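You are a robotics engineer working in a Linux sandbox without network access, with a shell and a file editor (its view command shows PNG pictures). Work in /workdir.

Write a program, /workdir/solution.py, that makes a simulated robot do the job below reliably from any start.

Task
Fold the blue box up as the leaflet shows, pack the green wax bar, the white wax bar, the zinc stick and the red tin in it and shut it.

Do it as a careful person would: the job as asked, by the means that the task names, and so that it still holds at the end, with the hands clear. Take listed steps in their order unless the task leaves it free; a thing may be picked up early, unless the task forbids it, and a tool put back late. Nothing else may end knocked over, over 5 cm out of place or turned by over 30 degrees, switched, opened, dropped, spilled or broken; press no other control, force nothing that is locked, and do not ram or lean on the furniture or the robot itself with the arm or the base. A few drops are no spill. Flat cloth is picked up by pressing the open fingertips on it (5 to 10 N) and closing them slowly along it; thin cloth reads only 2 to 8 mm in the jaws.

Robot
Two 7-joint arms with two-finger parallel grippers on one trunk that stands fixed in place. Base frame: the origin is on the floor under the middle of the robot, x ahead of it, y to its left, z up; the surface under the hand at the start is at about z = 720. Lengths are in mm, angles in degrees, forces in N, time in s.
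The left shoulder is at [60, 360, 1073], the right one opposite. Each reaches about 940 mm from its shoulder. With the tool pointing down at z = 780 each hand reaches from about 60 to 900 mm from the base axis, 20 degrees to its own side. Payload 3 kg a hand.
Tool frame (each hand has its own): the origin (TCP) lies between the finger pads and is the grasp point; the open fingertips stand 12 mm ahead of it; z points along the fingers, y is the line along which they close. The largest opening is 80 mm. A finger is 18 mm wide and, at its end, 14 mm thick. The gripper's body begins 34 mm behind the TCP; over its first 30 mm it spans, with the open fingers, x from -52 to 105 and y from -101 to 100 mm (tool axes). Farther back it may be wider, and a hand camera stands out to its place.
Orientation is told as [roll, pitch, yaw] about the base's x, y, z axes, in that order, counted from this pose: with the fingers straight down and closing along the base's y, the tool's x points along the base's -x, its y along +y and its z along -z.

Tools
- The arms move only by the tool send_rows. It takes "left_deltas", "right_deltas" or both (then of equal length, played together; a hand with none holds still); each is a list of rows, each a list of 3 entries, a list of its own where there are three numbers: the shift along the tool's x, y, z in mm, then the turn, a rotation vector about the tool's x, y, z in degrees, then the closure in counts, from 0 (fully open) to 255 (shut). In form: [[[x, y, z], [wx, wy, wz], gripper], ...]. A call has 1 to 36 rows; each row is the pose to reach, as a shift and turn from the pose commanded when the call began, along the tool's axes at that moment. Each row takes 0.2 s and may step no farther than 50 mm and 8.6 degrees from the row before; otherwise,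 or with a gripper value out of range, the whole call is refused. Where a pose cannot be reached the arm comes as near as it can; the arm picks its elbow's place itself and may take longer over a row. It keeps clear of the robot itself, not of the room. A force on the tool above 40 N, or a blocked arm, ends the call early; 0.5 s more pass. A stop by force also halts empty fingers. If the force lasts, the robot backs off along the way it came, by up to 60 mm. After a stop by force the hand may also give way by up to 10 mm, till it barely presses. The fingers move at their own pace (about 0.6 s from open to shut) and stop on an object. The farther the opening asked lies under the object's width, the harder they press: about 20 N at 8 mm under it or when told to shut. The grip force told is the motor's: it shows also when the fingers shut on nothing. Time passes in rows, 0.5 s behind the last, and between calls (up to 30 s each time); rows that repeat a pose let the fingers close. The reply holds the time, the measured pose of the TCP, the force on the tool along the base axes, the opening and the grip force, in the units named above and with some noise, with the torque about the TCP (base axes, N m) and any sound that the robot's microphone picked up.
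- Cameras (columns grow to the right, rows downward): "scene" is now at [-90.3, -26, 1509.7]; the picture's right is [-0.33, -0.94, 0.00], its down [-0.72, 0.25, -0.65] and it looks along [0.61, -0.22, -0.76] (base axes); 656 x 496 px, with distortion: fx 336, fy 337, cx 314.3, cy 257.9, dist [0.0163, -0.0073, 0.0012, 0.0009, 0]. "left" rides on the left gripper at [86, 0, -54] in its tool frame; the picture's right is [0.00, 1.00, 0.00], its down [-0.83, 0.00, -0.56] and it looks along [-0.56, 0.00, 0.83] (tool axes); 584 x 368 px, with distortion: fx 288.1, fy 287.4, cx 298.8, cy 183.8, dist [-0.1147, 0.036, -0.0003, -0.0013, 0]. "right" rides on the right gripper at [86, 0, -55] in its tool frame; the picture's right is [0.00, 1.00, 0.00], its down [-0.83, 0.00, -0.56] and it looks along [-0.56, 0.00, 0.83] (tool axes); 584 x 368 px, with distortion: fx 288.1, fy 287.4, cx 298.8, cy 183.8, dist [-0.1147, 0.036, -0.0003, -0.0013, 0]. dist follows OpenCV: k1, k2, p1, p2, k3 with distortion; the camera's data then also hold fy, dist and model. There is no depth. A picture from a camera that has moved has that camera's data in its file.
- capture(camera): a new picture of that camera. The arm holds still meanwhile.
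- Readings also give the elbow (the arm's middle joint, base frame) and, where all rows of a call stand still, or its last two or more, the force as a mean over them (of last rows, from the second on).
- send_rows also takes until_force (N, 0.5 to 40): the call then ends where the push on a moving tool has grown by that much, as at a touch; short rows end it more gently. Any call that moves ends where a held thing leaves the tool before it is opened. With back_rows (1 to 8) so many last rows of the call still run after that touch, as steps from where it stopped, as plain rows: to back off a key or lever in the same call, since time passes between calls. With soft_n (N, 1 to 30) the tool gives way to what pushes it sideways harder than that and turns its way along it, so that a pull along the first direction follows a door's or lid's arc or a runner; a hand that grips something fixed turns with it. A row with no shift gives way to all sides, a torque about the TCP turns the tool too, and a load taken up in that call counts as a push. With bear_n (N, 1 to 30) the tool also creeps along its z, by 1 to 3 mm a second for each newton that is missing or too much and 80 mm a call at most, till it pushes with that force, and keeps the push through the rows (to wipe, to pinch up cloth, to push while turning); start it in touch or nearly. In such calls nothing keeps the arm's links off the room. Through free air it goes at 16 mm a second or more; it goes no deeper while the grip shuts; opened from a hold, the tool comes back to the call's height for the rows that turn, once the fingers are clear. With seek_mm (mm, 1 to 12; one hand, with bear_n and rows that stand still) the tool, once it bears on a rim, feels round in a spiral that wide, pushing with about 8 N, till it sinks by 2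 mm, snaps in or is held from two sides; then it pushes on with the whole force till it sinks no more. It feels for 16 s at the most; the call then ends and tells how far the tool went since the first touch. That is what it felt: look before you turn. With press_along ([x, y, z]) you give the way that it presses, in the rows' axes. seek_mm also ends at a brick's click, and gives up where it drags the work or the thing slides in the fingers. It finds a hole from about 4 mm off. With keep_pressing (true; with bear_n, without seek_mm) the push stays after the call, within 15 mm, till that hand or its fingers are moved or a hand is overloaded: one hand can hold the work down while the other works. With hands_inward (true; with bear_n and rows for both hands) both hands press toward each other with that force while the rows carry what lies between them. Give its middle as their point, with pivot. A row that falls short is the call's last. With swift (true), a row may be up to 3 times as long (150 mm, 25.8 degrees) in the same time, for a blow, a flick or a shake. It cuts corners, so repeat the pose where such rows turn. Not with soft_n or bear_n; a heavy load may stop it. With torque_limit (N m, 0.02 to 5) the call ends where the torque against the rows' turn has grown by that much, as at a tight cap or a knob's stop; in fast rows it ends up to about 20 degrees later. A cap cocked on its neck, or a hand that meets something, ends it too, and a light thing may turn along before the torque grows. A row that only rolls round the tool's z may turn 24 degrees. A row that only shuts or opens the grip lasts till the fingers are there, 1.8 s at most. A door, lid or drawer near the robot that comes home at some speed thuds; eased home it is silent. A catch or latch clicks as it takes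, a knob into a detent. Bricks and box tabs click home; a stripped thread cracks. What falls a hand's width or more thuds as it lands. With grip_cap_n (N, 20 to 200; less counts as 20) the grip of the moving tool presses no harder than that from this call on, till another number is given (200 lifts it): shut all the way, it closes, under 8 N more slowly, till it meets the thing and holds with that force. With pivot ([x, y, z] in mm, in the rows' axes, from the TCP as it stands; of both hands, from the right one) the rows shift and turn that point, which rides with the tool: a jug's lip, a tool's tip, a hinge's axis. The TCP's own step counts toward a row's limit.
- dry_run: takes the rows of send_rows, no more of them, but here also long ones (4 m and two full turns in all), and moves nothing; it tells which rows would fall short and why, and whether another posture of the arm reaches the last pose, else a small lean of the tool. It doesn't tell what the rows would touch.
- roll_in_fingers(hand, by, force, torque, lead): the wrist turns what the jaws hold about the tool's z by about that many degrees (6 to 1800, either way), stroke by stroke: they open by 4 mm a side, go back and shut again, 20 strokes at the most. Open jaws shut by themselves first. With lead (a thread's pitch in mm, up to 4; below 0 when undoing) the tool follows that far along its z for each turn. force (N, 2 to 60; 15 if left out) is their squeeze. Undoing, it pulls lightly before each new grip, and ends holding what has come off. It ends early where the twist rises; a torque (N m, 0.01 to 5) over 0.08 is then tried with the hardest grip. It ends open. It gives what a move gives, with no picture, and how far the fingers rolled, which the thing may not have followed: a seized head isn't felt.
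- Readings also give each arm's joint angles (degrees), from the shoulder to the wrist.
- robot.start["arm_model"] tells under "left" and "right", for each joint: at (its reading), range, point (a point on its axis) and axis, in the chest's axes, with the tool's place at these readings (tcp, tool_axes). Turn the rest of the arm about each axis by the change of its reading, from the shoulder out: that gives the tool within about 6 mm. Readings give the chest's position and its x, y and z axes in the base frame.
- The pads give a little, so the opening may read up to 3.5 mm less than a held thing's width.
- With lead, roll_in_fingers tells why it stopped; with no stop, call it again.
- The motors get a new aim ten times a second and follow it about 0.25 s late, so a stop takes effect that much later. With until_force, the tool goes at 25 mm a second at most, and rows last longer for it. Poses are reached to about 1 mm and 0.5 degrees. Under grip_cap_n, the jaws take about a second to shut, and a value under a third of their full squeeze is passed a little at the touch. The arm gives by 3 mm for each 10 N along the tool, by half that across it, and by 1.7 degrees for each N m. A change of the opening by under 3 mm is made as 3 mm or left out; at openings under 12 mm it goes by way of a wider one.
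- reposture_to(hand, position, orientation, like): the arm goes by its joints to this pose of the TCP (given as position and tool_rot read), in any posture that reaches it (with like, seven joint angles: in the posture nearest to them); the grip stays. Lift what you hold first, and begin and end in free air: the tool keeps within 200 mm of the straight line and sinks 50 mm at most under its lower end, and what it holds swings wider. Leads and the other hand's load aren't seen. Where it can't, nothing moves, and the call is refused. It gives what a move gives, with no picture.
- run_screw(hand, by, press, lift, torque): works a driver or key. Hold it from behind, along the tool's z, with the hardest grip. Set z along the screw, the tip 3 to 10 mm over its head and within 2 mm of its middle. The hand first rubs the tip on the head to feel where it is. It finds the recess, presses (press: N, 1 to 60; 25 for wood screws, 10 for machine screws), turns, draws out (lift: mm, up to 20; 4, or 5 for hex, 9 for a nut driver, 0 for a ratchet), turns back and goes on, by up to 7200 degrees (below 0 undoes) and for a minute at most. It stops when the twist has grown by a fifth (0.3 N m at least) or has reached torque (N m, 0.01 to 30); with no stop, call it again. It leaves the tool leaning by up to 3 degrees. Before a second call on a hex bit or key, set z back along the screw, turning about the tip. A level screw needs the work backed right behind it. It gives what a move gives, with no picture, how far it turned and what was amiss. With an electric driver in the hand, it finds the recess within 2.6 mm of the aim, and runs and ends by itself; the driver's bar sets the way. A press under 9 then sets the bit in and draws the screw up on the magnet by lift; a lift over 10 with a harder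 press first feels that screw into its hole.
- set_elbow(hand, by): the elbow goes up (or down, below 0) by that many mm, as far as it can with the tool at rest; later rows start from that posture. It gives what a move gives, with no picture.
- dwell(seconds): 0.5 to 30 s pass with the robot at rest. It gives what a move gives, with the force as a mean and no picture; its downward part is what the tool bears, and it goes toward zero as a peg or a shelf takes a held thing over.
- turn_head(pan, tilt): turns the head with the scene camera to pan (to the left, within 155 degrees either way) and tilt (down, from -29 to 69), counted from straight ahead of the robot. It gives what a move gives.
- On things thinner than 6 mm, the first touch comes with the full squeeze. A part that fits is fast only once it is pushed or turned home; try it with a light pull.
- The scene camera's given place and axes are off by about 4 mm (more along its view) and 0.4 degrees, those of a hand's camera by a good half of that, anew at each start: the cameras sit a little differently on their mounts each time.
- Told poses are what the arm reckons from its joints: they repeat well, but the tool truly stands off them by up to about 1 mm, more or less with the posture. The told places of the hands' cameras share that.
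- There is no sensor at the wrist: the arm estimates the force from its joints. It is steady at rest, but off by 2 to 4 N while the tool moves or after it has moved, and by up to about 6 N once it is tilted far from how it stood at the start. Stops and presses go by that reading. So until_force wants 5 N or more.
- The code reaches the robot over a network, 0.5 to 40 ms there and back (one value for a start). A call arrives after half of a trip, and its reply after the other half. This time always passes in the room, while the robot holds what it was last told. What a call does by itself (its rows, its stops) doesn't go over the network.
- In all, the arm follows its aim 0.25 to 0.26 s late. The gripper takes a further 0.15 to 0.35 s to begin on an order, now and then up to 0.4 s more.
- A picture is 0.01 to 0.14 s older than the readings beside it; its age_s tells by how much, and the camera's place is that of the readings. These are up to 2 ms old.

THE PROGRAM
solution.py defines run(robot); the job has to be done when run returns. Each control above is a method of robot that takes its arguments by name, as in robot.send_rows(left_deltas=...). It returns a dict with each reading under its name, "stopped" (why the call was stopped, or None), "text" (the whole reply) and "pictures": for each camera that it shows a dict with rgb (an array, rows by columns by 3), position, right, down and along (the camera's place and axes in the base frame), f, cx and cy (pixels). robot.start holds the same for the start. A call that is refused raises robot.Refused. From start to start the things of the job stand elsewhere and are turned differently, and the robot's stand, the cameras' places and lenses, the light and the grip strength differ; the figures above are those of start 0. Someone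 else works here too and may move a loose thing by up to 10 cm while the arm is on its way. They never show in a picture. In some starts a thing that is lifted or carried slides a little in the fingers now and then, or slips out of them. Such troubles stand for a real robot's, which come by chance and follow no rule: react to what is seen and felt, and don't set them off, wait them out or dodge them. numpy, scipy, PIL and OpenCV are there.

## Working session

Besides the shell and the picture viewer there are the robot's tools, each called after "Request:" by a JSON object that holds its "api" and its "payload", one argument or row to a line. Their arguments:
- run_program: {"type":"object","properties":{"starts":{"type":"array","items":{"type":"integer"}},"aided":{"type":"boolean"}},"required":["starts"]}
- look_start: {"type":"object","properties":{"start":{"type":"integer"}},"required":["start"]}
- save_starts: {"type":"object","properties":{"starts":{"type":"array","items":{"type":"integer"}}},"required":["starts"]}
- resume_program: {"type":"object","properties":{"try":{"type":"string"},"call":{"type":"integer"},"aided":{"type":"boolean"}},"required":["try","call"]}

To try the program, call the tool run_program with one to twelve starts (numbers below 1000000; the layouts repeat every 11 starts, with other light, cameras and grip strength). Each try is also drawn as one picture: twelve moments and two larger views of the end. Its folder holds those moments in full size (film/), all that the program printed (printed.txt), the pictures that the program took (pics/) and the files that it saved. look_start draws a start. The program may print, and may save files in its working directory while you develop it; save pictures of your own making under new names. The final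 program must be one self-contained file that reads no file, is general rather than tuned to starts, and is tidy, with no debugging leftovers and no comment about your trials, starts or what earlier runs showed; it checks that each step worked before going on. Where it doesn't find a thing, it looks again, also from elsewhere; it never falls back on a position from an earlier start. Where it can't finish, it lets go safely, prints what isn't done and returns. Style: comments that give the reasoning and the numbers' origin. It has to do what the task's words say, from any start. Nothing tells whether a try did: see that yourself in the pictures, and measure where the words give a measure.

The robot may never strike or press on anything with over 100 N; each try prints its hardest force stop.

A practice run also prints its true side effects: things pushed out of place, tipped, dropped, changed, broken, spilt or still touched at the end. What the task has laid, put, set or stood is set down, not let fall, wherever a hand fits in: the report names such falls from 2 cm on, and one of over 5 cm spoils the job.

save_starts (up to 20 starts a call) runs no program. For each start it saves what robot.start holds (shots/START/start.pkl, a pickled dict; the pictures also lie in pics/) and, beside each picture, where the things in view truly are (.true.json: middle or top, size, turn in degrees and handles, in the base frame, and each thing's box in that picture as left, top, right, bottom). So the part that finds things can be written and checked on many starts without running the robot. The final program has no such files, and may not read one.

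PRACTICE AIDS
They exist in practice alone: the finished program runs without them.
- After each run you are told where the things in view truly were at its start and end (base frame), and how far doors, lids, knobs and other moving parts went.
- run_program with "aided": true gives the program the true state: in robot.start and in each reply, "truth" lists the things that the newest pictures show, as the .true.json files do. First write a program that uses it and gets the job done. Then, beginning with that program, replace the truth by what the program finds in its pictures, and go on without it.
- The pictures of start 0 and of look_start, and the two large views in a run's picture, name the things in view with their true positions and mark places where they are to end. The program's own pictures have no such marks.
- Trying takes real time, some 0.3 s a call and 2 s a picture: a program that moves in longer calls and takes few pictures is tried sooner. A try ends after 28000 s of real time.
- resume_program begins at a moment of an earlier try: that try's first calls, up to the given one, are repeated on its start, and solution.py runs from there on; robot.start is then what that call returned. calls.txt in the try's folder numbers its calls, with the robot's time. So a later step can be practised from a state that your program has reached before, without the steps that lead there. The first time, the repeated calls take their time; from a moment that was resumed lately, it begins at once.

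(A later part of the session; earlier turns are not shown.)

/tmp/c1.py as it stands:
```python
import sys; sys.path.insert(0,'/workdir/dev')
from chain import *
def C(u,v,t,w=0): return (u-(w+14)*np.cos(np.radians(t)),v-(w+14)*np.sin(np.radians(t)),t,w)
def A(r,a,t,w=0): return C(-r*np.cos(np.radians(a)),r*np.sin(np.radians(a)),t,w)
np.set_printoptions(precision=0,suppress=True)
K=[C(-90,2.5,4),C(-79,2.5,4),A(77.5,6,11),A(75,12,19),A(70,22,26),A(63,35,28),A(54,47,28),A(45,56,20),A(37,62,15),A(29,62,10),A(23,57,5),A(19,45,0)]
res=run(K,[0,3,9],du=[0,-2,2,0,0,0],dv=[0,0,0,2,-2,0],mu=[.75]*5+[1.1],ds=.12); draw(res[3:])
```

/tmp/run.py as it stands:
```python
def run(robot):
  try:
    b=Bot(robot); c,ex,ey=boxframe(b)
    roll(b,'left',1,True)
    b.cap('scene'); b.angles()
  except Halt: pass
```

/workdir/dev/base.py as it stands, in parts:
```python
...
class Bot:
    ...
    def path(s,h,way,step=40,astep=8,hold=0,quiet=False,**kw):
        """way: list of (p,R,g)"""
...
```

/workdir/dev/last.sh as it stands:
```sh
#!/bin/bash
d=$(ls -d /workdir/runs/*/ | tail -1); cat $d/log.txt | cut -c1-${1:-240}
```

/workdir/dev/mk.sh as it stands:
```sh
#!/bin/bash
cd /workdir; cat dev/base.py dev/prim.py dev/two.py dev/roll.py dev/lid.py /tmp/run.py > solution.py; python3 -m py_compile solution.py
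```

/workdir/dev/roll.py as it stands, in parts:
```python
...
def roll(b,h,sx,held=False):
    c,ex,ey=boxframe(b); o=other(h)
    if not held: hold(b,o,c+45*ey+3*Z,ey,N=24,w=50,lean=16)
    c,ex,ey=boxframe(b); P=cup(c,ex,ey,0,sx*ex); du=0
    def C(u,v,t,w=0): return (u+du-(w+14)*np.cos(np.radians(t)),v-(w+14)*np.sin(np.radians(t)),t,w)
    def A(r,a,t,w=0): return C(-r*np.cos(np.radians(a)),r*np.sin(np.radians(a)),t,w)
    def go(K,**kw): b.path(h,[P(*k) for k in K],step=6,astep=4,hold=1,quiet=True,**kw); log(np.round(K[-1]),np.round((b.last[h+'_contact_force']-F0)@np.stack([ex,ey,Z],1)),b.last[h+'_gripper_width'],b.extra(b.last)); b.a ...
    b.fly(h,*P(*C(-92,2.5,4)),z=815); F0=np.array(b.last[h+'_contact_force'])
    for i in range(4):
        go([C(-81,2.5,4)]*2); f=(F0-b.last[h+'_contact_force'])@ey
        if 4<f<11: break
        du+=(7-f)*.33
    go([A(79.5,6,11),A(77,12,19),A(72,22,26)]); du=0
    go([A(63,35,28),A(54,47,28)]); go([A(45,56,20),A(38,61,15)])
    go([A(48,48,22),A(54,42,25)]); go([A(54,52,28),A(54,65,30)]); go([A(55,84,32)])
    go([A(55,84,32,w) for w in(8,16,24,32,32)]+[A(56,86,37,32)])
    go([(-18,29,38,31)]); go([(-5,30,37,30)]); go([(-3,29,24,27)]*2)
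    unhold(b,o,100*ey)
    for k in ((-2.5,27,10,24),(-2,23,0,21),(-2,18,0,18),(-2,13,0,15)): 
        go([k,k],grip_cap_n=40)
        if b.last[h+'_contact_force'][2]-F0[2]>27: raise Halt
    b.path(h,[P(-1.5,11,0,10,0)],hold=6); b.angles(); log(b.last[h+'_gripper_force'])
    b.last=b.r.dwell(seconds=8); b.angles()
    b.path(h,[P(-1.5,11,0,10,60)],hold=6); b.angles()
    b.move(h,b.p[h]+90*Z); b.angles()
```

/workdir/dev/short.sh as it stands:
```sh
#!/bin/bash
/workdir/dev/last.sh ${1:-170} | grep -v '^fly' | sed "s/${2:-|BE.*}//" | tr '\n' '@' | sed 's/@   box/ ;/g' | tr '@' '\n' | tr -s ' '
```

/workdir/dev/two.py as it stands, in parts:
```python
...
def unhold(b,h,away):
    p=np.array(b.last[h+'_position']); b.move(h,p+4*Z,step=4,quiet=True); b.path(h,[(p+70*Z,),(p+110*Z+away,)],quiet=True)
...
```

```bash
cd /workdir && cat > /tmp/c4.py <<'EOF'
exec(open('/tmp/c1.py').read().split('K=[')[0])
cupk=[(-18,29,38,31),(-5,30,37,30),(-3,29,24,27),(-2.5,27,10,24),(-2,23,0,21),(-2,18,0,18)]
K4=[C(-90,2.5,4),C(-79,2.5,4),C(-76.5,11,8),C(-71.5,18,10),C(-63,23,10),C(-51,24.5,10),C(-49,24,10),C(-46,27,25),A(54,45,25),A(55,65,25),A(56,84,26),A(56,84,26,32),A(57,86,37,32)]+cupk
K5=[C(-90,2.5,4),C(-78,2.5,4),A(76,6,11),A(73,12,19),A(68,22,26),A(63,35,28),A(54,47,28),A(45,56,20),A(38,61,15),A(48,48,22),A(54,42,25),A(54,52,28),A(54,65,30),A(55,84,32)]
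mus=[.25,.3,.35,.4,.45,.5]
for K,idx,real in ((K4,(2,5,6,7,8,9,11,13,14,15,16),'2 11 24|0 14 65|3 14 69|15 14 71|36 14 70|58 13 66|61 12 63|91 15 63|91 17 83|90 15 109|89 14 131'),(K5,(3,5,7,9,11,12),'5 15 31|13 44 40|11 87 35|6 63 25|12 76 27|6 81 30')):
    r=run(K,[0,2,11],du=[-1.]*6,mu=mus,ds=.03,out=1,si=1.)
    for i,t in zip(idx,real.split('|')): print('%-10s'%t,' | '.join('%3.0f %3.0f %3.0f'%tuple(q) for q in r[i][0]))
EOF
python3 /tmp/c4.py
```

```text
2 11 24      5  11  23 |   4  11  24 |   2  12  25 |   1  12  25 |   1  12  25 |   1  12  25
0 14 65     -0  44  33 |  -0  43  33 |  -0  43  33 |  -0  43  33 |  -0  43  33 |  -0  38  39
3 14 69     10  40  26 |  10  39  26 |   9  39  26 |   9  39  26 |   9  39  27 |   9  35  32
15 14 71    25  38  24 |  24  39  24 |  24  39  25 |  24  39  25 |  23  39  26 |  23  35  31
36 14 70    46  36  22 |  46  36  23 |  45  36  24 |  45  36  24 |  45  37  24 |  44  33  29
58 13 66    64  36  23 |  65  35  23 |  65  35  23 |  65  35  23 |  64  35  24 |  64  33  29
61 12 63    68  33  21 |  68  33  21 |  68  33  21 |  68  32  21 |  68  32  21 |  68  30  26
91 15 63   100  30  14 | 100  29  15 | 100  29  15 | 100  28  15 | 101  28  15 | 101  24  18
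91 17 83   101  50  23 | 101  48  23 | 102  47  23 | 102  46  23 | 103  45  23 | 104  40  26
90 15 109   88  90  27 |  90  90  27 |  91  89  27 |  92  89  26 |  94  89  25 |  95  86  29
89 14 131   89 102  35 |  89 102  35 |  89 102  34 |  89 102  34 |  91 101  34 |  91 100  36
5 15 31     12  12  24 |  11  12  24 |  11  12  24 |  11  13  25 |  10  13  25 |   9  13  26
13 44 40    37  14  25 |  37  14  25 |  37  14  25 |  37  14  25 |  37  14  24 |  37  14  24
11 87 35    62   2   7 |  62   2   7 |  62   2   7 |  62   2   7 |  62   2   7 |  61   2   7
6 63 25     41   5  15 |  41   5  15 |  41   5  15 |  41   5  15 |  41   5  15 |  41   5  15
12 76 27    62   2   6 |  62   2   6 |  62   2   6 |  62   2   6 |  62   2   6 |  62   2   6
6 81 30     85  -7  -8 |  85  -7  -8 |  85  -7  -8 |  85  -7  -8 |  85  -7  -8 |  85  -7  -8
```

```bash
cd /workdir; python3 - <<'EOF'
s=open('dev/roll.py').read()
a=s.index('    go([A(79.5,6,11)'); e=s.index("    b.path(h,[P(-1.5,11,0,10,0)]")
s=s[:a]+'''    go([A(79.5,6,11),A(78,12,19),A(75,22,28)]); du=0
    go([A(72,35,35),A(70,50,37)]); go([A(68,65,37),A(67,80,37),A(66,92,37)])
    go([A(66,92,37,w) for w in(7,14,21,28,35,35)])
    go([A(66,110,37,35)]); go([(-9,31,33,35)]); go([(-6,30,25,35)])
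    unhold(b,o,100*ey)
    for k in ((-5,29,14,35),(-4,26,5,32),(-2,23,0,27),(-2,20,0,21),(-2,16,0,15)): 
        go([k,k],grip_cap_n=40)
        if b.last[h+'_contact_force'][2]-F0[2]>27: raise Halt
'''+s[e:]
s=s.replace("P(-1.5,11,0,10,","P(-1.5,14,0,10,")
open('dev/roll.py','w').write(s)
EOF
dev/mk.sh
```

```text
(no output)
```

Request:
{"api": "resume_program", "payload": {
  "try": "054_start7",
  "call": 191,
  "aided": true
}}

```text
start 7: the program ran to its end; ended at 427 s after 24 calls; force stops 0; side effects: none; picture: runs/056_start7/film.png
truly, at the start (base frame, mm): blue box middle [628.0, -283.0, 721.0], turned -91.0 degrees; green wax bar middle [508.0, -56.0, 732.0], turned -62.0 degrees; blue box inside top [629.0, -283.0, 723.0], turned -91.0 degrees; white wax bar middle [599.0, 6.0, 732.0], turned 4.0 degrees; zinc stick middle [561.0, -484.0, 733.0], turned 80.0 degrees; red tin middle [762.0, -463.0, 731.0], turned 30.0 degrees; blue box left side middle [630.0, -172.0, 721.0], turned to 0.0 degrees (shut 90.0, open 0.0); blue box left front ear middle [540.0, -171.0, 721.0], turned to 0.0 degrees (shut 90.0, open 0.0); blue box left back ear middle [718.0, -174.0, 721.0], turned to 0.0 degrees (shut 90.0, open 0.0); blue box right front ear middle [536.0, -393.0, 721.0], turned to 0.0 degrees (shut 90.0, open 0.0); blue box inner wall middle [494.0, -281.0, 721.0], turned to 0.0 degrees (shut 90.0, open 0.0); blue box left lid wing middle [804.0, -185.0, 721.0], turned to 0.0 degrees (shut 90.0, open 0.0); blue box wall top middle [516.0, -281.0, 721.0], turned to -0.0 degrees (shut 90.0, open 0.0); blue box front wall middle [539.0, -282.0, 721.0], turned to -0.0 degrees (shut 90.0, open 0.0); blue box right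 side middle [626.0, -394.0, 721.0], turned to 0.0 degrees (shut 90.0, open 0.0); blue box back wall middle [716.0, -285.0, 721.0], turned to -0.0 degrees (shut 90.0, open 0.0)
truly, at the end (base frame, mm): blue box middle [552.0, -213.0, 722.0], turned -166.0 degrees; green wax bar middle [791.0, -640.0, 732.0], turned -62.0 degrees; blue box inside top [553.0, -215.0, 723.0], turned -166.0 degrees; white wax bar middle [692.0, -739.0, 732.0], turned 4.0 degrees; zinc stick middle [601.0, -691.0, 733.0], turned 80.0 degrees; blue box inner wall middle [534.0, -139.0, 770.0], turned to 35.5 degrees (shut 90.0, open 0.0); blue box wall top middle [530.0, -124.0, 756.0], turned to 55.7 degrees (shut 90.0, open 0.0); blue box front wall middle [533.0, -134.0, 737.0], turned to 51.9 degrees (shut 90.0, open 0.0); blue box left front ear middle [602.0, -132.0, 741.0], turned to 88.4 degrees (shut 90.0, open 0.0); blue box right front ear middle [471.0, -165.0, 741.0], turned to 87.8 degrees (shut 90.0, open 0.0); blue box lid middle [594.0, -380.0, 721.0], turned to 0.0 degrees (shut 90.0, open 0.0); blue box back wall middle [574.0, -299.0, 722.0], turned to -0.0 degrees (shut 90.0, open 0.0); blue box right back ear middle [477.0, -321.0, 741.0], turned to -21.4 degrees (shut 90.0, open 0.0); blue box left back ear middle [669.0, -274.0, 741.0], turned to -16.8 degrees (shut 90.0, open 0.0); blue box left side middle [641.0, -191.0, 741.0], turned to 89.3 degrees (shut 90.0, open 0.0); blue box right side middle [464.0, -235.0, 741.0], turned to 90.0 degrees (shut 90.0, open 0.0)
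truly, parts that move: blue box left side turns from 90 (shut) to 0 (open) degrees: 0 at the start, 0 to 90 on the way, 89.3 at the end; blue box left front ear turns from 90 (shut) to 0 (open) degrees: 0 at the start, 0 to 107.8 on the way, 88.4 at the end; blue box left back ear turns from 90 (shut) to 0 (open) degrees: 0 at the start, -16.8 to 0 on the way, -16.8 at the end; blue box right front ear turns from 90 (shut) to 0 (open) degrees: 0 at the start, 0 to 107.8 on the way, 87.8 at the end; blue box inner wall turns from 90 (shut) to 0 (open) degrees: 0 at the start, 0 to 61.1 on the way, 35.5 at the end; blue box left lid wing turns from 90 (shut) to 0 (open) degrees: 0 at the start, 0 to 0 on the way, 0 at the end; blue box wall top turns from 90 (shut) to 0 (open) degrees: -0 at the start, -0 to 97.7 on the way, 55.7 at the end; blue box front wall turns from 90 (shut) to 0 (open) degrees: -0 at the start, -0 to 91.6 on the way, 51.9 at the end
```

```bash
cd /workdir; dev/short.sh 200
```

```text
[-95. 2. 4. 0.] [-2. -2. -1.] 0.0 ; 551 -208 721 y-166 t0 |S 89 90 |FE 87 86 |F 0 2 12 
[-93. 2. 4. 0.] [-3. -4. -0.] 0.0 ; 551 -208 721 y-166 t0 |S 89 90 |FE 87 86 |F 0 2 12 
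[-92. 2. 4. 0.] [-2. -6. 0.] 0.0 ; 551 -208 721 y-166 t0 |S 89 90 |FE 87 86 |F -0 2 12 
[-79. 22. 28. 0.] [-2. -5. 0.] 0.0 ; 551 -209 721 y-166 t0 |S 89 90 |FE 87 86 |F 8 12 25 
[-56. 45. 37. 0.] [-0. -6. 1.] 0.0 ; 551 -209 721 y-166 t0 |S 89 90 |FE 87 86 |F 31 16 29 
[-9. 58. 37. 0.] [-3. -3. 5.] 0.0 ; 551 -209 721 y-166 t0 |S 89 89 |FE 88 88 |F 69 19 36 
[-37. 36. 37. 35.] [-2. -2. 5.] 35.2 ; 551 -209 721 y-166 t0 |S 89 89 |FE 88 88 |F 76 15 29 
[-17. 33. 37. 35.] [-1. -4. 4.] 35.0 ; 551 -209 721 y-166 t0 |S 89 89 |FE 90 90 |F 91 18 32 
[-9 31 33 35] [ 0. -6. 4.] 34.8 ; 551 -209 721 y-166 t0 |S 89 89 |FE 108 108 |F 92 32 32 
[-6 30 25 35] [-0. -3. 5.] 34.8 ; 551 -209 721 y-166 t0 |S 89 89 |FE 107 107 |F 92 49 32 
[-5 29 14 35] [-1. -1. 3.] 35.2 ; 552 -211 721 y-166 t0 |S 89 89 |FE 90 90 |F 91 65 32 
[-4 26 5 32] [-2. -0. 5.] 32.2 ; 552 -211 721 y-166 t0 |S 89 89 |FE 90 90 |F 91 84 32 
[-2 23 0 27] [-1. 0. 4.] 27.4 ; 552 -209 721 y-166 t0 |S 90 90 |FE 90 90 |F 90 93 33 
[-2 20 0 21] [-1. -0. 1.] 21.8 stopped in row 3 (left hand): the held thing left the tool; the commanded pose is now the measured one ; 551 -209 722 y-166 t0 |S 90 90 |FE 90 90 |F 90 97 42 
[-2 16 0 15] [-1. 5. 12.] 16.2 ; 552 -211 721 y-166 t0 |S 90 90 |FE 90 90 |F 89 98 58 
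t413.4 left [ 535.2 -144.4 747.5] err [ 1.3 -4.7 9. ] 1.2 F [0.1, -5.4, 16.8] w 15.4 ; 552 -211 721 y-166 t0 |S 90 90 |FE 89 89 |F 88 96 61 
34.9 ; 552 -211 721 y-166 t0 |S 90 90 |FE 89 89 |F 88 96 61 
t425.7 left [ 535.2 -144.4 747.5] err [ 1.1 -4.7 9.4] 2.0 F [0.0, -0.6, 0.4] w 60.2 ; 552 -213 722 y-166 t0 |S 89 90 |FE 88 88 |F 52 56 36 
t426.8 left [ 535.2 -144.4 837.5] err [ 0.3 0.4 -1. ] 0.2 F [0.9, -0.4, 0.3] w 60.2 ; 552 -213 722 y-166 t0 |S 89 90 |FE 88 88 |F 52 56 36 ; 552 -213 722 y-166 t0 |S 89 90 |FE 88 88 |F 52 56 36 
```

```bash
cd /workdir; cat dev/base.py; cat dev/roll.py; cat /tmp/run.py; cat dev/mk.sh
```

```text
import numpy as np, cv2, json, pickle
from scipy.spatial.transform import Rotation as Rot, Slerp
_log=open('log.txt','w',buffering=1)
def log(*a): print(*a,file=_log)
R0 = np.diag([-1.0, 1.0, -1.0])
def rpy2R(rpy): return Rot.from_euler('xyz', rpy, degrees=True).as_matrix() @ R0
def R2rpy(R): return Rot.from_matrix(R @ R0).as_euler('xyz', degrees=True)
def unit(v):
    v=np.asarray(v,float); return v/np.linalg.norm(v)
def rot(axis,deg): return Rot.from_rotvec(unit(axis)*np.radians(deg)).as_matrix()
def frame(z,x=None,y=None):
    z=unit(z)
    if x is not None:
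        y=unit(np.cross(z,x)); x=np.cross(y,z)
    else:
        x=unit(np.cross(y,z)); y=np.cross(z,x)
    return np.stack([x,y,z],1)
def cnt(w): return int(round(np.clip(255*(1-w/80),0,255)))
H=('left','right')
class Halt(Exception): pass
SH={'left':np.array([60,360.]),'right':np.array([60,-360.])}
class Bot:
    def __init__(s, robot):
        s.r=robot; s.last=robot.start; s.p={}; s.R={}; s.g={}
        for h in H:
            s.sync(h); w=s.last[h+'_gripper_width']; s.g[h]=255 if w<1.5 else cnt(w)
    def sync(s,h):
        s.p[h]=np.array(s.last[h+'_position'],float); s.R[h]=rpy2R(s.last[h+'_tool_rot'])
    def path(s,h,way,step=40,astep=8,hold=0,quiet=False,**kw):
        """way: list of (p,R,g)"""
        P=[];p0,R_0,g0=s.p[h],s.R[h],s.g[h]
        for w in way:
            p=np.asarray(w[0],float); R=w[1] if len(w)>1 and w[1] is not None else R_0; g=w[2] if len(w)>2 and w[2] is not None else g0
            rv=Rot.from_matrix(R_0.T@R).as_rotvec()
            n=int(max(1,np.ceil(np.linalg.norm(p-p0)/step),np.ceil(np.degrees(np.linalg.norm(rv))/astep)))
            for i in range(1,n+1): P.append((p0+(p-p0)*i/n,R_0@Rot.from_rotvec(rv*i/n).as_matrix(),g))
            p0,R_0,g0=p,R,g
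        P+=[P[-1]]*hold
        while P:
            Q,P=P[:36],P[36:]
            rows=[[(s.R[h].T@(p-s.p[h])).tolist(),Rot.from_matrix(s.R[h].T@R).as_rotvec(degrees=True).tolist(),g] for p,R,g in Q]
            rep=s.last=s.r.send_rows(**{h+'_deltas':rows},**kw)
            s.p[h],s.R[h],s.g[h]=Q[-1]
            err=np.array(rep[h+'_position'])-s.p[h]; ea=np.degrees(Rot.from_matrix(s.R[h].T@rpy2R(rep[h+'_tool_rot'])).magnitude())
            if not quiet: log('t%.1f'%rep['time'],h,np.round(s.p[h],1),'err',np.round(err,1),'%.1f'%ea,'F',rep[h+'_contact_force'],'w',rep[h+'_gripper_width'],s.extra(rep).replace('the force on the tool changed by as much as was asked; the commanded pose now lies on the row\'s line, as far along as the tool got','TOUCH').replace('(the readings are from after the stop)','')[:260])
            if rep['stopped'] or 'bear_n' in kw: s.sync(h)
            if 'out of reach' in rep['text']: log('REACH',h,np.round(s.p[h]),s.extra(rep)[:200]); raise Halt
            if rep['stopped']: break
        return rep
    def extra(s,rep):
        skip=('time','left_','right_','chest','head','left joints','right joints','stops so far')
        return ' | '.join(l for l in rep['text'].split('\n') if not l.startswith(skip))
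    def move(s,h,p,R=None,g=None,**kw): return s.path(h,[(p,R,g)],**kw)
    def truth(s,rep=None):
        return {t['name'].replace('blue box ',''):t for t in (rep or s.last).get('truth',[])}
    def angles(s,rep=None,all=False):
        T=s.truth(rep); b=T.get('blue box')
        N=['left side','right side','left front ear','right front ear','front wall','wall top','inner wall','left back ear','right back ear','back wall','lid','left lid wing','right lid wing','lid flap']
        A=['S','','FE','','F','','','BE','','B','L','W','','fl']; N+=[n for n,t in T.items() if 'now' in t and n not in N]; A+=N[len(A):]
        log('   box',b and '%d %d %d y%d t%d'%(*b['centre'],b['yaw'],b['tilt']),' '.join((a and '|'+a+' ')+('%.0f'%T[n]['now'] if n in T else '?') for a,n in zip(A,N)))
    def cap(s,c):
        rep=s.r.capture(camera=c); s.shot=rep; return rep
    def heading(s,h,p,R):
        """yaw of the tool, unwrapped into the span that the last joint covers"""
        d=p[:2]-SH[h]; mid=np.degrees(np.arctan2(d[1],d[0]))+(45 if h=='right' else -45)
        Q=R@R0; y=np.degrees(np.arctan2(Q[1,0]-Q[0,1],Q[0,0]+Q[1,1]))
        return mid+(y-mid+180)%360-180,abs((y-mid+180)%360-180)
    def fly(s,h,p,R,g=None,z=850,swing=35):
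        p0=s.p[h]; top=np.array([*p[:2],max(z,p[2])])
        if p0[2]<z-1 or g not in(None,s.g[h]): s.move(h,np.array([*p0[:2],max(z,p0[2])]),None,g,quiet=True)
        d=p[:2]-SH[h]; k=1 if h=='right' else -1; az=k*np.degrees(np.arctan2(d[1],d[0]))
        q=[az-swing,25,swing,120,-swing*.6,35,az-k*s.heading(h,p,R)[0]]; t0=s.last['time']
        s.last=s.r.reposture_to(hand=h,position=top.tolist(),orientation=R2rpy(R).tolist(),like=q); s.p[h],s.R[h]=top,R
        log('fly',h,np.round(top),'%.1fs'%(s.last['time']-t0),np.round(s.last[h+'_joint angles']),np.round(s.last[h+'_position']-top,1),s.extra(s.last))
        if p[2]<top[2]-.1: s.move(h,p,quiet=True)
def cup(c,ex,ey,x,cam):
    def pose(u,v,t,w,g=None):
        t=np.radians(t); y=ey*np.cos(t)+Z*np.sin(t); z=ey*np.sin(t)-Z*np.cos(t)
        return c+x*ex+(u-69)*ey+(v+1.5)*Z-12*z+w/2*y,frame(z,x=cam),cnt(w if g is None else g)
    return pose
def roll(b,h,sx,held=False):
    c,ex,ey=boxframe(b); o=other(h)
    if not held: hold(b,o,c+45*ey+3*Z,ey,N=24,w=50,lean=16)
    c,ex,ey=boxframe(b); P=cup(c,ex,ey,0,sx*ex); du=0
    def C(u,v,t,w=0): return (u+du-(w+14)*np.cos(np.radians(t)),v-(w+14)*np.sin(np.radians(t)),t,w)
    def A(r,a,t,w=0): return C(-r*np.cos(np.radians(a)),r*np.sin(np.radians(a)),t,w)
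    def go(K,**kw): b.path(h,[P(*k) for k in K],step=6,astep=4,hold=1,quiet=True,**kw); log(np.round(K[-1]),np.round((b.last[h+'_contact_force']-F0)@np.stack([ex,ey,Z],1)),b.last[h+'_gripper_width'],b.extra(b.last)); b.angles()
    b.fly(h,*P(*C(-92,2.5,4)),z=815); F0=np.array(b.last[h+'_contact_force'])
    for i in range(4):
        go([C(-81,2.5,4)]*2); f=(F0-b.last[h+'_contact_force'])@ey
        if 4<f<11: break
        du+=(7-f)*.33
    go([A(79.5,6,11),A(78,12,19),A(75,22,28)]); du=0
    go([A(72,35,35),A(70,50,37)]); go([A(68,65,37),A(67,80,37),A(66,92,37)])
    go([A(66,92,37,w) for w in(7,14,21,28,35,35)])
    go([A(66,110,37,35)]); go([(-9,31,33,35)]); go([(-6,30,25,35)])
    unhold(b,o,100*ey)
    for k in ((-5,29,14,35),(-4,26,5,32),(-2,23,0,27),(-2,20,0,21),(-2,16,0,15)): 
        go([k,k],grip_cap_n=40)
        if b.last[h+'_contact_force'][2]-F0[2]>27: raise Halt
    b.path(h,[P(-1.5,14,0,10,0)],hold=6); b.angles(); log(b.last[h+'_gripper_force'])
    b.last=b.r.dwell(seconds=8); b.angles()
    b.path(h,[P(-1.5,14,0,10,60)],hold=6); b.angles()
    b.move(h,b.p[h]+90*Z); b.angles()
def run(robot):
  try:
    b=Bot(robot); c,ex,ey=boxframe(b)
    roll(b,'left',1,True)
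    b.cap('scene'); b.angles()
  except Halt: pass
#!/bin/bash
cd /workdir; cat dev/base.py dev/prim.py dev/two.py dev/roll.py dev/lid.py /tmp/run.py > solution.py; python3 -m py_compile solution.py
```

```bash
cd /workdir; cat dev/prim.py dev/two.py
```

```text
Z=np.array([0,0,1.])
def boxframe(b):
    bx=b.truth()['blue box']; Q=rot(Z,bx['yaw']); return np.array([*bx['centre'][:2],720.]),Q[:,0],Q[:,1]
def meas(b,h):
    r=b.last; return np.array(r[h+'_position']),rpy2R(r[h+'_tool_rot']),r[h+'_gripper_width']
def stroke_pose(L,D,d,a,cap=22):
    """opening and tilt that put the worker pad on the panel at angle a"""
    a=np.radians(a); pv=np.array([-D-14,3.-1.5*min(1,a/.3)])
    n=np.array([np.sin(a),-np.cos(a)]); O=np.array([0,1.5])+1.5*n-pv
    E=O+L*np.array([np.cos(a),np.sin(a)])
    t=min(np.arctan2(E[1],E[0])-np.arcsin(d/np.hypot(*E)),np.radians(cap))
    if a>np.pi/2: t=min(np.radians(cap),np.arctan2(*(E-d*np.array([np.cos(a),np.sin(a)]))[::-1]))
    u=np.array([np.cos(t),np.sin(t)])
    return (E@u if a-t<np.pi/2 else O@n/(u@n))-14,np.degrees(t)
class Slip(Exception): pass
class Vice:
    """one finger presses the card at D inside the hinge, the other works"""
    def __init__(s,b,names,hinge,out,D,cam,h='right'):
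        s.b,s.names,s.hinge,s.out,s.D,s.cam,s.h=b,names,hinge,out,D,cam,h
        s.off=np.zeros(3); s.F0=np.zeros(3); s.h0=hinge; s.verbose=False
    def pose(s,w,t,up=0,lag=0,az=0):
        sink=1.5*np.clip(t/8,0,1); o=rot(Z,az)@s.out
        t=np.radians(t); u=o*np.cos(t)+Z*np.sin(t); z=o*np.sin(t)-Z*np.cos(t)
        pv=s.hinge+s.out*(-s.D-14)+(3-sink)*Z
        p=pv+u*(14+w/2)-12*z+s.off+up*Z
        t+=np.radians(lag); u=o*np.cos(t)+Z*np.sin(t); z=o*np.sin(t)-Z*np.cos(t)
        return p,frame(z,y=-u*s.cam)
    def F(s): return np.array(s.b.last[s.h+'_contact_force'])-s.F0
    def tips(s):
        p,R,w=meas(s.b,s.h); return p+R@[0,s.cam*(w/2+14),12],p+R@[0,-s.cam*w/2,12]
    def rep(s,tag):
        b=s.b; p,R,w=meas(b,s.h); f=lambda q:'(%.1f %.1f)'%((q-s.hinge)@s.out,q[2]-720)
        T=b.truth(); ax=np.cross(s.out,Z); F=s.F(); bx=T.get('blue box',{}); i,o=s.tips()
        log('%-7s t%.0f in'%(tag,b.last['time']),f(i),'out',f(o),'tilt %.1f w %.1f/%.1f gf %.0f'%(np.degrees(np.arcsin(R[:,2]@s.out)),w,80*(1-b.g[s.h]/255),b.last[s.h+'_gripper_force']),
            'F %.0f %.0f %.0f'%(F@s.out,F@ax,F[2]),[T[n]['now'] for n in s.names if n in T],'D%.1f'%s.D,bx.get('centre',[0,0])[:2],bx.get('yaw'),(b.last['stopped'] or '')[:70])
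    def go(s,way,tag=None,**kw):
        s.b.path(s.h,way,quiet=True,**kw)
        if tag: s.rep(tag)
        if s.b.last['stopped']: s.rep('STOP'); raise Slip('stop')
    def null(s,N,k=1,side=0): s.off-=k*(N*Z+side*s.out-s.F())*np.array([.3,.3,.42])
    def rebase(s,D=None):
        """the hinge lies D beyond the holding finger, wherever that now is"""
        old=s.hinge-s.out*(s.D+14); s.D=s.D if D is None else D
        shift=((s.tips()[0]-old)@s.out)*s.out
        s.hinge=old+shift+s.out*(s.D+14); s.off=s.off-shift
    def bear(s,N,w,t):
        for i in range(3):
            s.null(N); s.go([s.pose(w,t)],step=3,hold=2)
            if abs(s.F()[2]-N)<2.5 and np.linalg.norm(s.F()[:2])<3.5: break
        s.rebase()
    def seat(s,L,N,high=80):
        """come down outside the edge, nudge it with the pad, then press"""
        w=s.D+L; s.off=7*s.out; up=(w+28)*np.sin(np.radians(3))-3-1.5
        s.go([(*s.pose(w,-3,high),cnt(w)),(*s.pose(w,-3,up+5),cnt(w))],hold=3); s.F0=np.array(s.b.last[s.h+'_contact_force'])
        way=[s.pose(w,-3,up)]; s.hinge=s.hinge-2*s.out; s.off=0*Z
        way+=[s.pose(w,-3,up),s.pose(w,-1.6,-1.5)]
        s.off=-6*Z; way+=[s.pose(w,-.8)]
        s.go(way,step=2.5,astep=.7,hold=2); s.bear(N,w,-.6)
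    def reseat(s,L,d,a,D,N,w,t):
        """let the panel spring back, step the holder to D and press again"""
        wo=min(80,stroke_pose(L,s.D,d,a)[0]+4); s.off=s.off*[1,1,.35]
        way=[s.pose(w,t)]*2+[(*s.pose(wo,t),cnt(wo))]*2; t0=max(-.6,stroke_pose(L,D,d,a)[1]); way+=[s.pose(wo,t0+2)]
        s.go(way,step=4,astep=2.5,hold=1); s.rebase()
        s.off=0*Z; way=[s.pose(wo,t0,2)]
        x=stroke_pose(L,D,d,a)[0]-D; s.D=min(D,77.5-x); wo=min(80,s.D+x+3)
        way+=[(*s.pose(wo,t0,2),cnt(wo))]*3+[s.pose(wo,t0,-1)]; s.off=-6*Z; way+=[s.pose(wo,t0)]
        s.go(way,step=3,hold=2); s.bear(N,wo,t0)
    def bite(s,L,d,a,under=10):
        wc,t=stroke_pose(L,s.D,d,a); t=max(t,-.6)
        s.go([(*s.pose(wc-1,t),cnt(wc-under))]*2,step=2,hold=0,grip_cap_n=20)
        s.rebase(s.D+meas(s.b,s.h)[2]+1.2-wc)
        if s.verbose: s.rep('closed')
    def stroke(s,L,d,a0,a1,da,lead,tag,N=25):
        g=80*(1-s.b.g[s.h]/255); A=np.linspace(a0,a1,int((a1-a0)/da)+2)[1:]
        for part in np.array_split(A,int(np.ceil(len(A)/8))):
            way=[]
            for a in part:
                w,t=stroke_pose(L,s.D,d,a)
                wl=stroke_pose(L,s.D,d,min(a+3*da,a1))[0]-np.interp(a,[0,50,80],[lead,lead,0])
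                if wl<g-3.2 or (a==a1 and wl<g-1): g=min(wl,g-3.2)
                way.append((*s.pose(w,t,lag=np.interp(a,[0,15,60,120],[1,2.3,2,0])),cnt(g)))
            s.go(way,tag,hold=2,grip_cap_n=20)
            s.null(np.interp(a,[50,80,120,140],[N,18,18,24]),.8,3)
        return w,t
    def leave(s,w,t,wo):
        b,h=s.b,s.h; s.off=1*Z
        b.path(h,[s.pose(w,t),(*s.pose(w,t,4),cnt(wo))]+[s.pose(w,t,4)]*2,step=4,quiet=True)
        b.move(h,b.p[h]+70*Z,quiet=True); log('   rest',[b.truth().get(n,{}).get('now') for n in s.names])
def crease(b,name,hinge,out,L,D,cam,final,N=26,h='right',names=None,first=27,then=None):
    v=Vice(b,names or [name],hinge,out,D,cam,h); log(name,'D',D)
    w=D+L; t=0; ok=False
    try:
        v.seat(L,N+2)
        v.bite(L,0,0,10 if first<30 else 12); v.null(N,.6,3)
        w,t=v.stroke(L,0,0,first,2,0,'s1')
        if b.last[h+'_gripper_force']<2.5: raise Slip
        a1,d=first,0
        if then==[]: b.last=b.r.dwell(seconds=6); v.rep('dwell')
        for a0,a1,d in ((7,50,3.8),(24,final,12)) if then is None else then:
            n=N-1 if a0<15 else N-5
            v.reseat(L,d,a0,D+2,n+1,w,t)
            v.bite(L,d,a0,9 if a0<15 else 6); v.null(n,.6,3)
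            w,t=v.stroke(L,d,a0,a1,3 if a1>100 else 2,5,'s',n+1)
            if a1<100 and b.last[h+'_gripper_force']<2.5: raise Slip
        way=[]; g=w; ok=True
        for a in np.arange(a1,68,-6):
            w,t=stroke_pose(L,v.D,d,a)
            if w>g+3.2: g=w
            way.append((*v.pose(w,t),cnt(g)))
        if way: v.go(way,hold=3)
        if not way: v.off=v.off*[1,1,.35]; v.go([v.pose(w,t)],hold=1)
    except Slip: pass
    v.leave(w,t,min(80,w+8))
    return ok
def ear(b,sx,sy,cam,final=160,N=16):
    c,ex,ey=boxframe(b); side='right' if sx>0 else 'left'; name=side+(' back' if sy>0 else ' front')+' ear'; log(name)
    A=-sx*ex; B=-sy*ey; O=c+sx*91.5*ex+sy*66.5*ey; P=O+68*A
    out=-A*np.cos(np.radians(24))-B*np.sin(np.radians(24)); sg=np.sign(np.cross(out,B)[2])
    v=Vice(b,[name,side+' side'],P+14*out,out,0,cam); t=7
    v.off=6*out; v.go([(*v.pose(80,t,70),0),v.pose(80,t,6)],hold=2); v.F0=np.array(b.last['right_contact_force'])
    v.off=0*Z; way=[v.pose(80,t,6),v.pose(80,t,1)]; v.off=-4*Z; v.go(way+[v.pose(80,t)],step=3,hold=2); v.bear(N,80,t); v.rep('pressed')
    def grip(w0,w1,az):
        W=np.linspace(w0,w1,int(abs(w1-w0)/7)+2)
        return [(*v.pose(W[max(i-1,0)],t,az=az),cnt(W[min(i+1,len(W)-1)])) for i in range(len(W)+1)]
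    v.go(grip(80,22,0),'in',hold=2,grip_cap_n=20)
    v.go([v.pose(22,t,az=sg*a) for a in np.linspace(0,52,10)[1:]],'round',hold=1)
    v.go(grip(22,37,sg*52),'out',hold=2)
    v.go(grip(37,22,sg*52)+[v.pose(22,t,az=sg*a) for a in np.linspace(52,0,10)[1:]],hold=1)
    v.leave(22,t,22)
def drag(b,target,yaw,N=12):
    c,ex,ey=boxframe(b); h='right'; R=frame(-Z,x=-ey); y0=b.truth()['blue box']['yaw']
    b.path(h,[(c+90*Z,R,0),(c+19*Z,R,0)],hold=1,quiet=True)
    b.move(h,c+(15-N*.4)*Z,step=3,hold=1)
    b.move(h,np.array([*target,720+15-N*.4]),rot(Z,yaw-y0)@R,step=8,astep=2,hold=2); b.angles()
    b.move(h,b.p[h]+10*Z,step=4,quiet=True); b.move(h,b.p[h]+80*Z,quiet=True); b.angles()
def other(h): return 'left' if h=='right' else 'right'
def hold(b,h,p,cam,N=24,w=0,lean=0):
    t=np.radians(lean); R=frame(-Z*np.cos(t)-cam*np.sin(t),x=cam); p=p-R@[9*(lean>0),0,12]
    b.fly(h,p+70*Z,R,cnt(w),z=815); b.move(h,p+8*Z,hold=2,quiet=True); F0=np.array(b.last[h+'_contact_force'])
    b.move(h,p-2*Z,step=3,hold=2,quiet=True); press(b,h,N,F0)
def press(b,h,N,F0,n=3):
    for i in range(n):
        e=np.array([0,0,N])-(np.array(b.last[h+'_contact_force'])-F0)
        if i and abs(e[2])<2.5 and np.linalg.norm(e[:2])<3.5: break
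        b.move(h,b.p[h]-e*np.array([.3,.3,.42]),step=4,hold=2,quiet=True)
    log('hold',h,np.round(np.array(b.last[h+'_contact_force'])-F0,1)); b.angles()
def unhold(b,h,away):
    p=np.array(b.last[h+'_position']); b.move(h,p+4*Z,step=4,quiet=True); b.path(h,[(p+70*Z,),(p+110*Z+away,)],quiet=True)
def ear2(b,h,sx,sy,final=153,r=35,tilt=10,dwell=7):
    c,ex,ey=boxframe(b); A=-sx*ex; B=-sy*ey; O=c+sx*91.5*ex+sy*66.5*ey+1.5*Z
    def at(e,gap=0):
        tip=np.interp(e,[20,55,95,130],[16,22,29,26])
        t=np.radians(np.interp(e,[70,130],[tilt,0])); l=np.radians(np.interp(e,[0,30,90,140],[6,2,6,10])); m=A*np.cos(l)+Z*np.sin(l)
        R=frame(A*np.sin(t)-Z*np.cos(t),x=-A)
        pts=np.array([R@[sa*9,0,12-z]+hw*B for sa in(-1,1) for hw,z in((14,0),(14,15),(14+.65*max(0,23-tip),38-tip))])+(tip+12-1.5)*Z
        e=np.radians(e); d=-np.cos(e)*B+np.sin(e)*m; n=-np.sin(e)*B-np.cos(e)*m
        w=np.exp(-(pts@n)/2); k=w@pts/w.sum()
        q=O+np.linalg.solve([d,n,Z],[r-k@d,1.5+gap-np.min(pts@n),0]); q[2]=720+tip+12; return q,R
    b.fly(h,*at(-35,7),255,z=815)
    for E in (np.arange(-30,46,15),np.arange(60,101,10),np.linspace(110,final,4)):
        b.path(h,[at(e) for e in E],step=8,hold=1,quiet=True)
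    b.last=b.r.dwell(seconds=dwell); b.angles()
    b.path(h,[at(e) for e in np.arange(final-15,60,-15)],step=10,quiet=True)
    nudge(b,h,sx,sy)
def best(b,h,p,y):
    return min((frame(-Z,y=k*y) for k in(1,-1)),key=lambda R:b.heading(h,p,R)[1])
def carry(b,name,to,toy=None,h='right',floor=720,tips=12,room=12):
    t=b.truth()[name]; p=np.array([*t['centre'][:2],720+tips+12]); w=t['size'][1]
    R=best(b,h,p,rot(Z,t['yaw'])[:,1]); b.fly(h,p,R,cnt(min(80,w+24)))
    b.path(h,[(p,R,cnt(w-10))],hold=4,grip_cap_n=20,quiet=True); w=b.last[h+'_gripper_width']
    q=np.array([*to,floor+tips+12]); R=R if toy is None else best(b,h,q,toy)
    b.fly(h,q+8*Z,R); b.move(h,q,step=3,hold=1,quiet=True); b.path(h,[(q,R,cnt(w+room))],hold=3,quiet=True); b.move(h,q+80*Z,quiet=True)
    log(name,w,b.truth().get(name,{}).get('centre'))
def tow(b,sx,stations,h='right',lean=12):
    c,ex,ey=boxframe(b); y0=b.truth()['blue box']['yaw']; l=np.radians(lean); z=-Z*np.cos(l)-sx*ex*np.sin(l)
    p=c+sx*91.5*ex+1.5*Z-34*z; Rs=[frame(z,x=k*ey) for k in(1,-1)]
    at=lambda R,x,y,yaw:(np.array([x,y,720])+rot(Z,yaw-y0)@(p-c),rot(Z,yaw-y0)@R)
    R=min(Rs,key=lambda R:max(b.heading(h,*at(R,*s))[1] for s in [(*c[:2],y0)]+stations))
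    b.fly(h,p-25*z,R,cnt(26)); b.move(h,p,step=10,quiet=True); b.path(h,[(p,R,255)],hold=4,grip_cap_n=20); b.angles()
    way=[]; s0=np.array([*c[:2],y0])
    for s in stations:
        way+=[at(R,*(s0+(np.array(s)-s0)*i/12)) for i in range(1,13)]; s0=np.array(s)
    b.path(h,way,step=15,astep=5,hold=2); b.angles()
    b.path(h,[(b.p[h],None,cnt(26))],hold=3,quiet=True); b.move(h,b.p[h]-60*b.R[h][:,2],quiet=True); b.angles()
def vice(b,h,name,hinge,out,L,D,final,cam=None,**kw):
    p=hinge+110*Z
    cam=cam or min((1,-1),key=lambda k:b.heading(h,p,frame(-Z,y=-k*out))[1])
    b.fly(h,p,frame(-Z,y=-cam*out),z=830)
    return crease(b,name,hinge,out,L,D,cam,final,h=h,**kw)
def nudge(b,h,sx,sy=-1):
    c,ex,ey=boxframe(b); A=-sx*ex; B=-sy*ey; O=c+sx*91.5*ex+sy*66.5*ey-8*B+12*Z; R=frame(-Z,x=-A)
    p=b.p[h].copy(); p[2]=max(p[2],790)
    b.path(h,[(p,None,255),(O+17*A+58*Z,R)],quiet=True)
    b.path(h,[(O+r*A+z*Z,R) for r,z in ((17,48),(22,43),(30,37),(30,37))],step=6,quiet=True); b.angles()
    b.path(h,[(O+26*A+44*Z,),(O+26*A+70*Z,)],quiet=True); b.angles()
def scoop(b,h,hinge,out,L,a0,a1,cam,name=None,dwell=9,N=0):
    """shut fingers push a lifted panel over; the other hand holds the blank"""
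    hinge=hinge+1.5*Z; du=0
    def at(a,back=0):
        t=np.radians(np.interp(a,[10,30,100,130],[4,10,10,0])); y=-out*np.cos(t)+Z*np.sin(t); z=-out*np.sin(t)-Z*np.cos(t); c,s=np.cos(np.radians(a)),np.sin(np.radians(a))
        if a<=80: u,v=2-L*c+du*np.interp(a,[a0+20,a0+45],[1,0]),max(2.5,L*s-np.interp(a,[12,25,40,60,80],[6,7,8,10.5,13.5]))
        else: r=L-np.interp(a,[95,130],[14,9]); u,v=-r*c-.5*s,r*s-1.5*c
        return hinge-(u-back)*out+v*Z-14*y-12*z,frame(z,x=cam),255
    b.fly(h,*at(a0,11),z=815); b.path(h,[at(a0,11)],quiet=True); F0=np.array(b.last[h+'_contact_force'])
    F=lambda:np.array(b.last[h+'_contact_force'])-F0
    for i in range(4 if a0<30 else 0):
        b.path(h,[at(a0)],step=6,hold=2,quiet=True); f=F()@out; log('   touch',du,f)
        if 3.5<f<11: break
        du+=(7-f)*.33
    A=np.linspace(a0,a1,int((a1-a0)/9)+2)[1:]
    for part in np.array_split(A,3):
        b.path(h,[at(a) for a in part],step=6,hold=1,quiet=True); log('   scoop',round(part[-1]),np.round([F()@out,F()[2]]),b.truth().get(name,{}).get('now'),b.last['stopped'] or '')
    n=out*np.sin(np.radians(a1))-Z*np.cos(np.radians(a1))
    goal=b.p[h].copy()
    for i in range(6 if N else 0):
        err=np.array(b.last[h+'_position'])-goal; f=F()@n
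        log('   push',round(f),np.round([-err@out,err[2]],1),b.truth().get(name,{}).get('now'))
        if err@n<.5: break
        b.move(h,b.p[h]-n*min(1.5*err@n,(N-f)*.33),hold=7,quiet=True)
    b.last=b.r.dwell(seconds=dwell); log('   dwell',b.truth().get(name,{}).get('now'))
    b.path(h,[at(a) for a in np.arange(a1-15,60,-15)]+[at(60,8)],step=10,quiet=True); b.move(h,b.p[h]+50*Z,quiet=True); b.angles()
```

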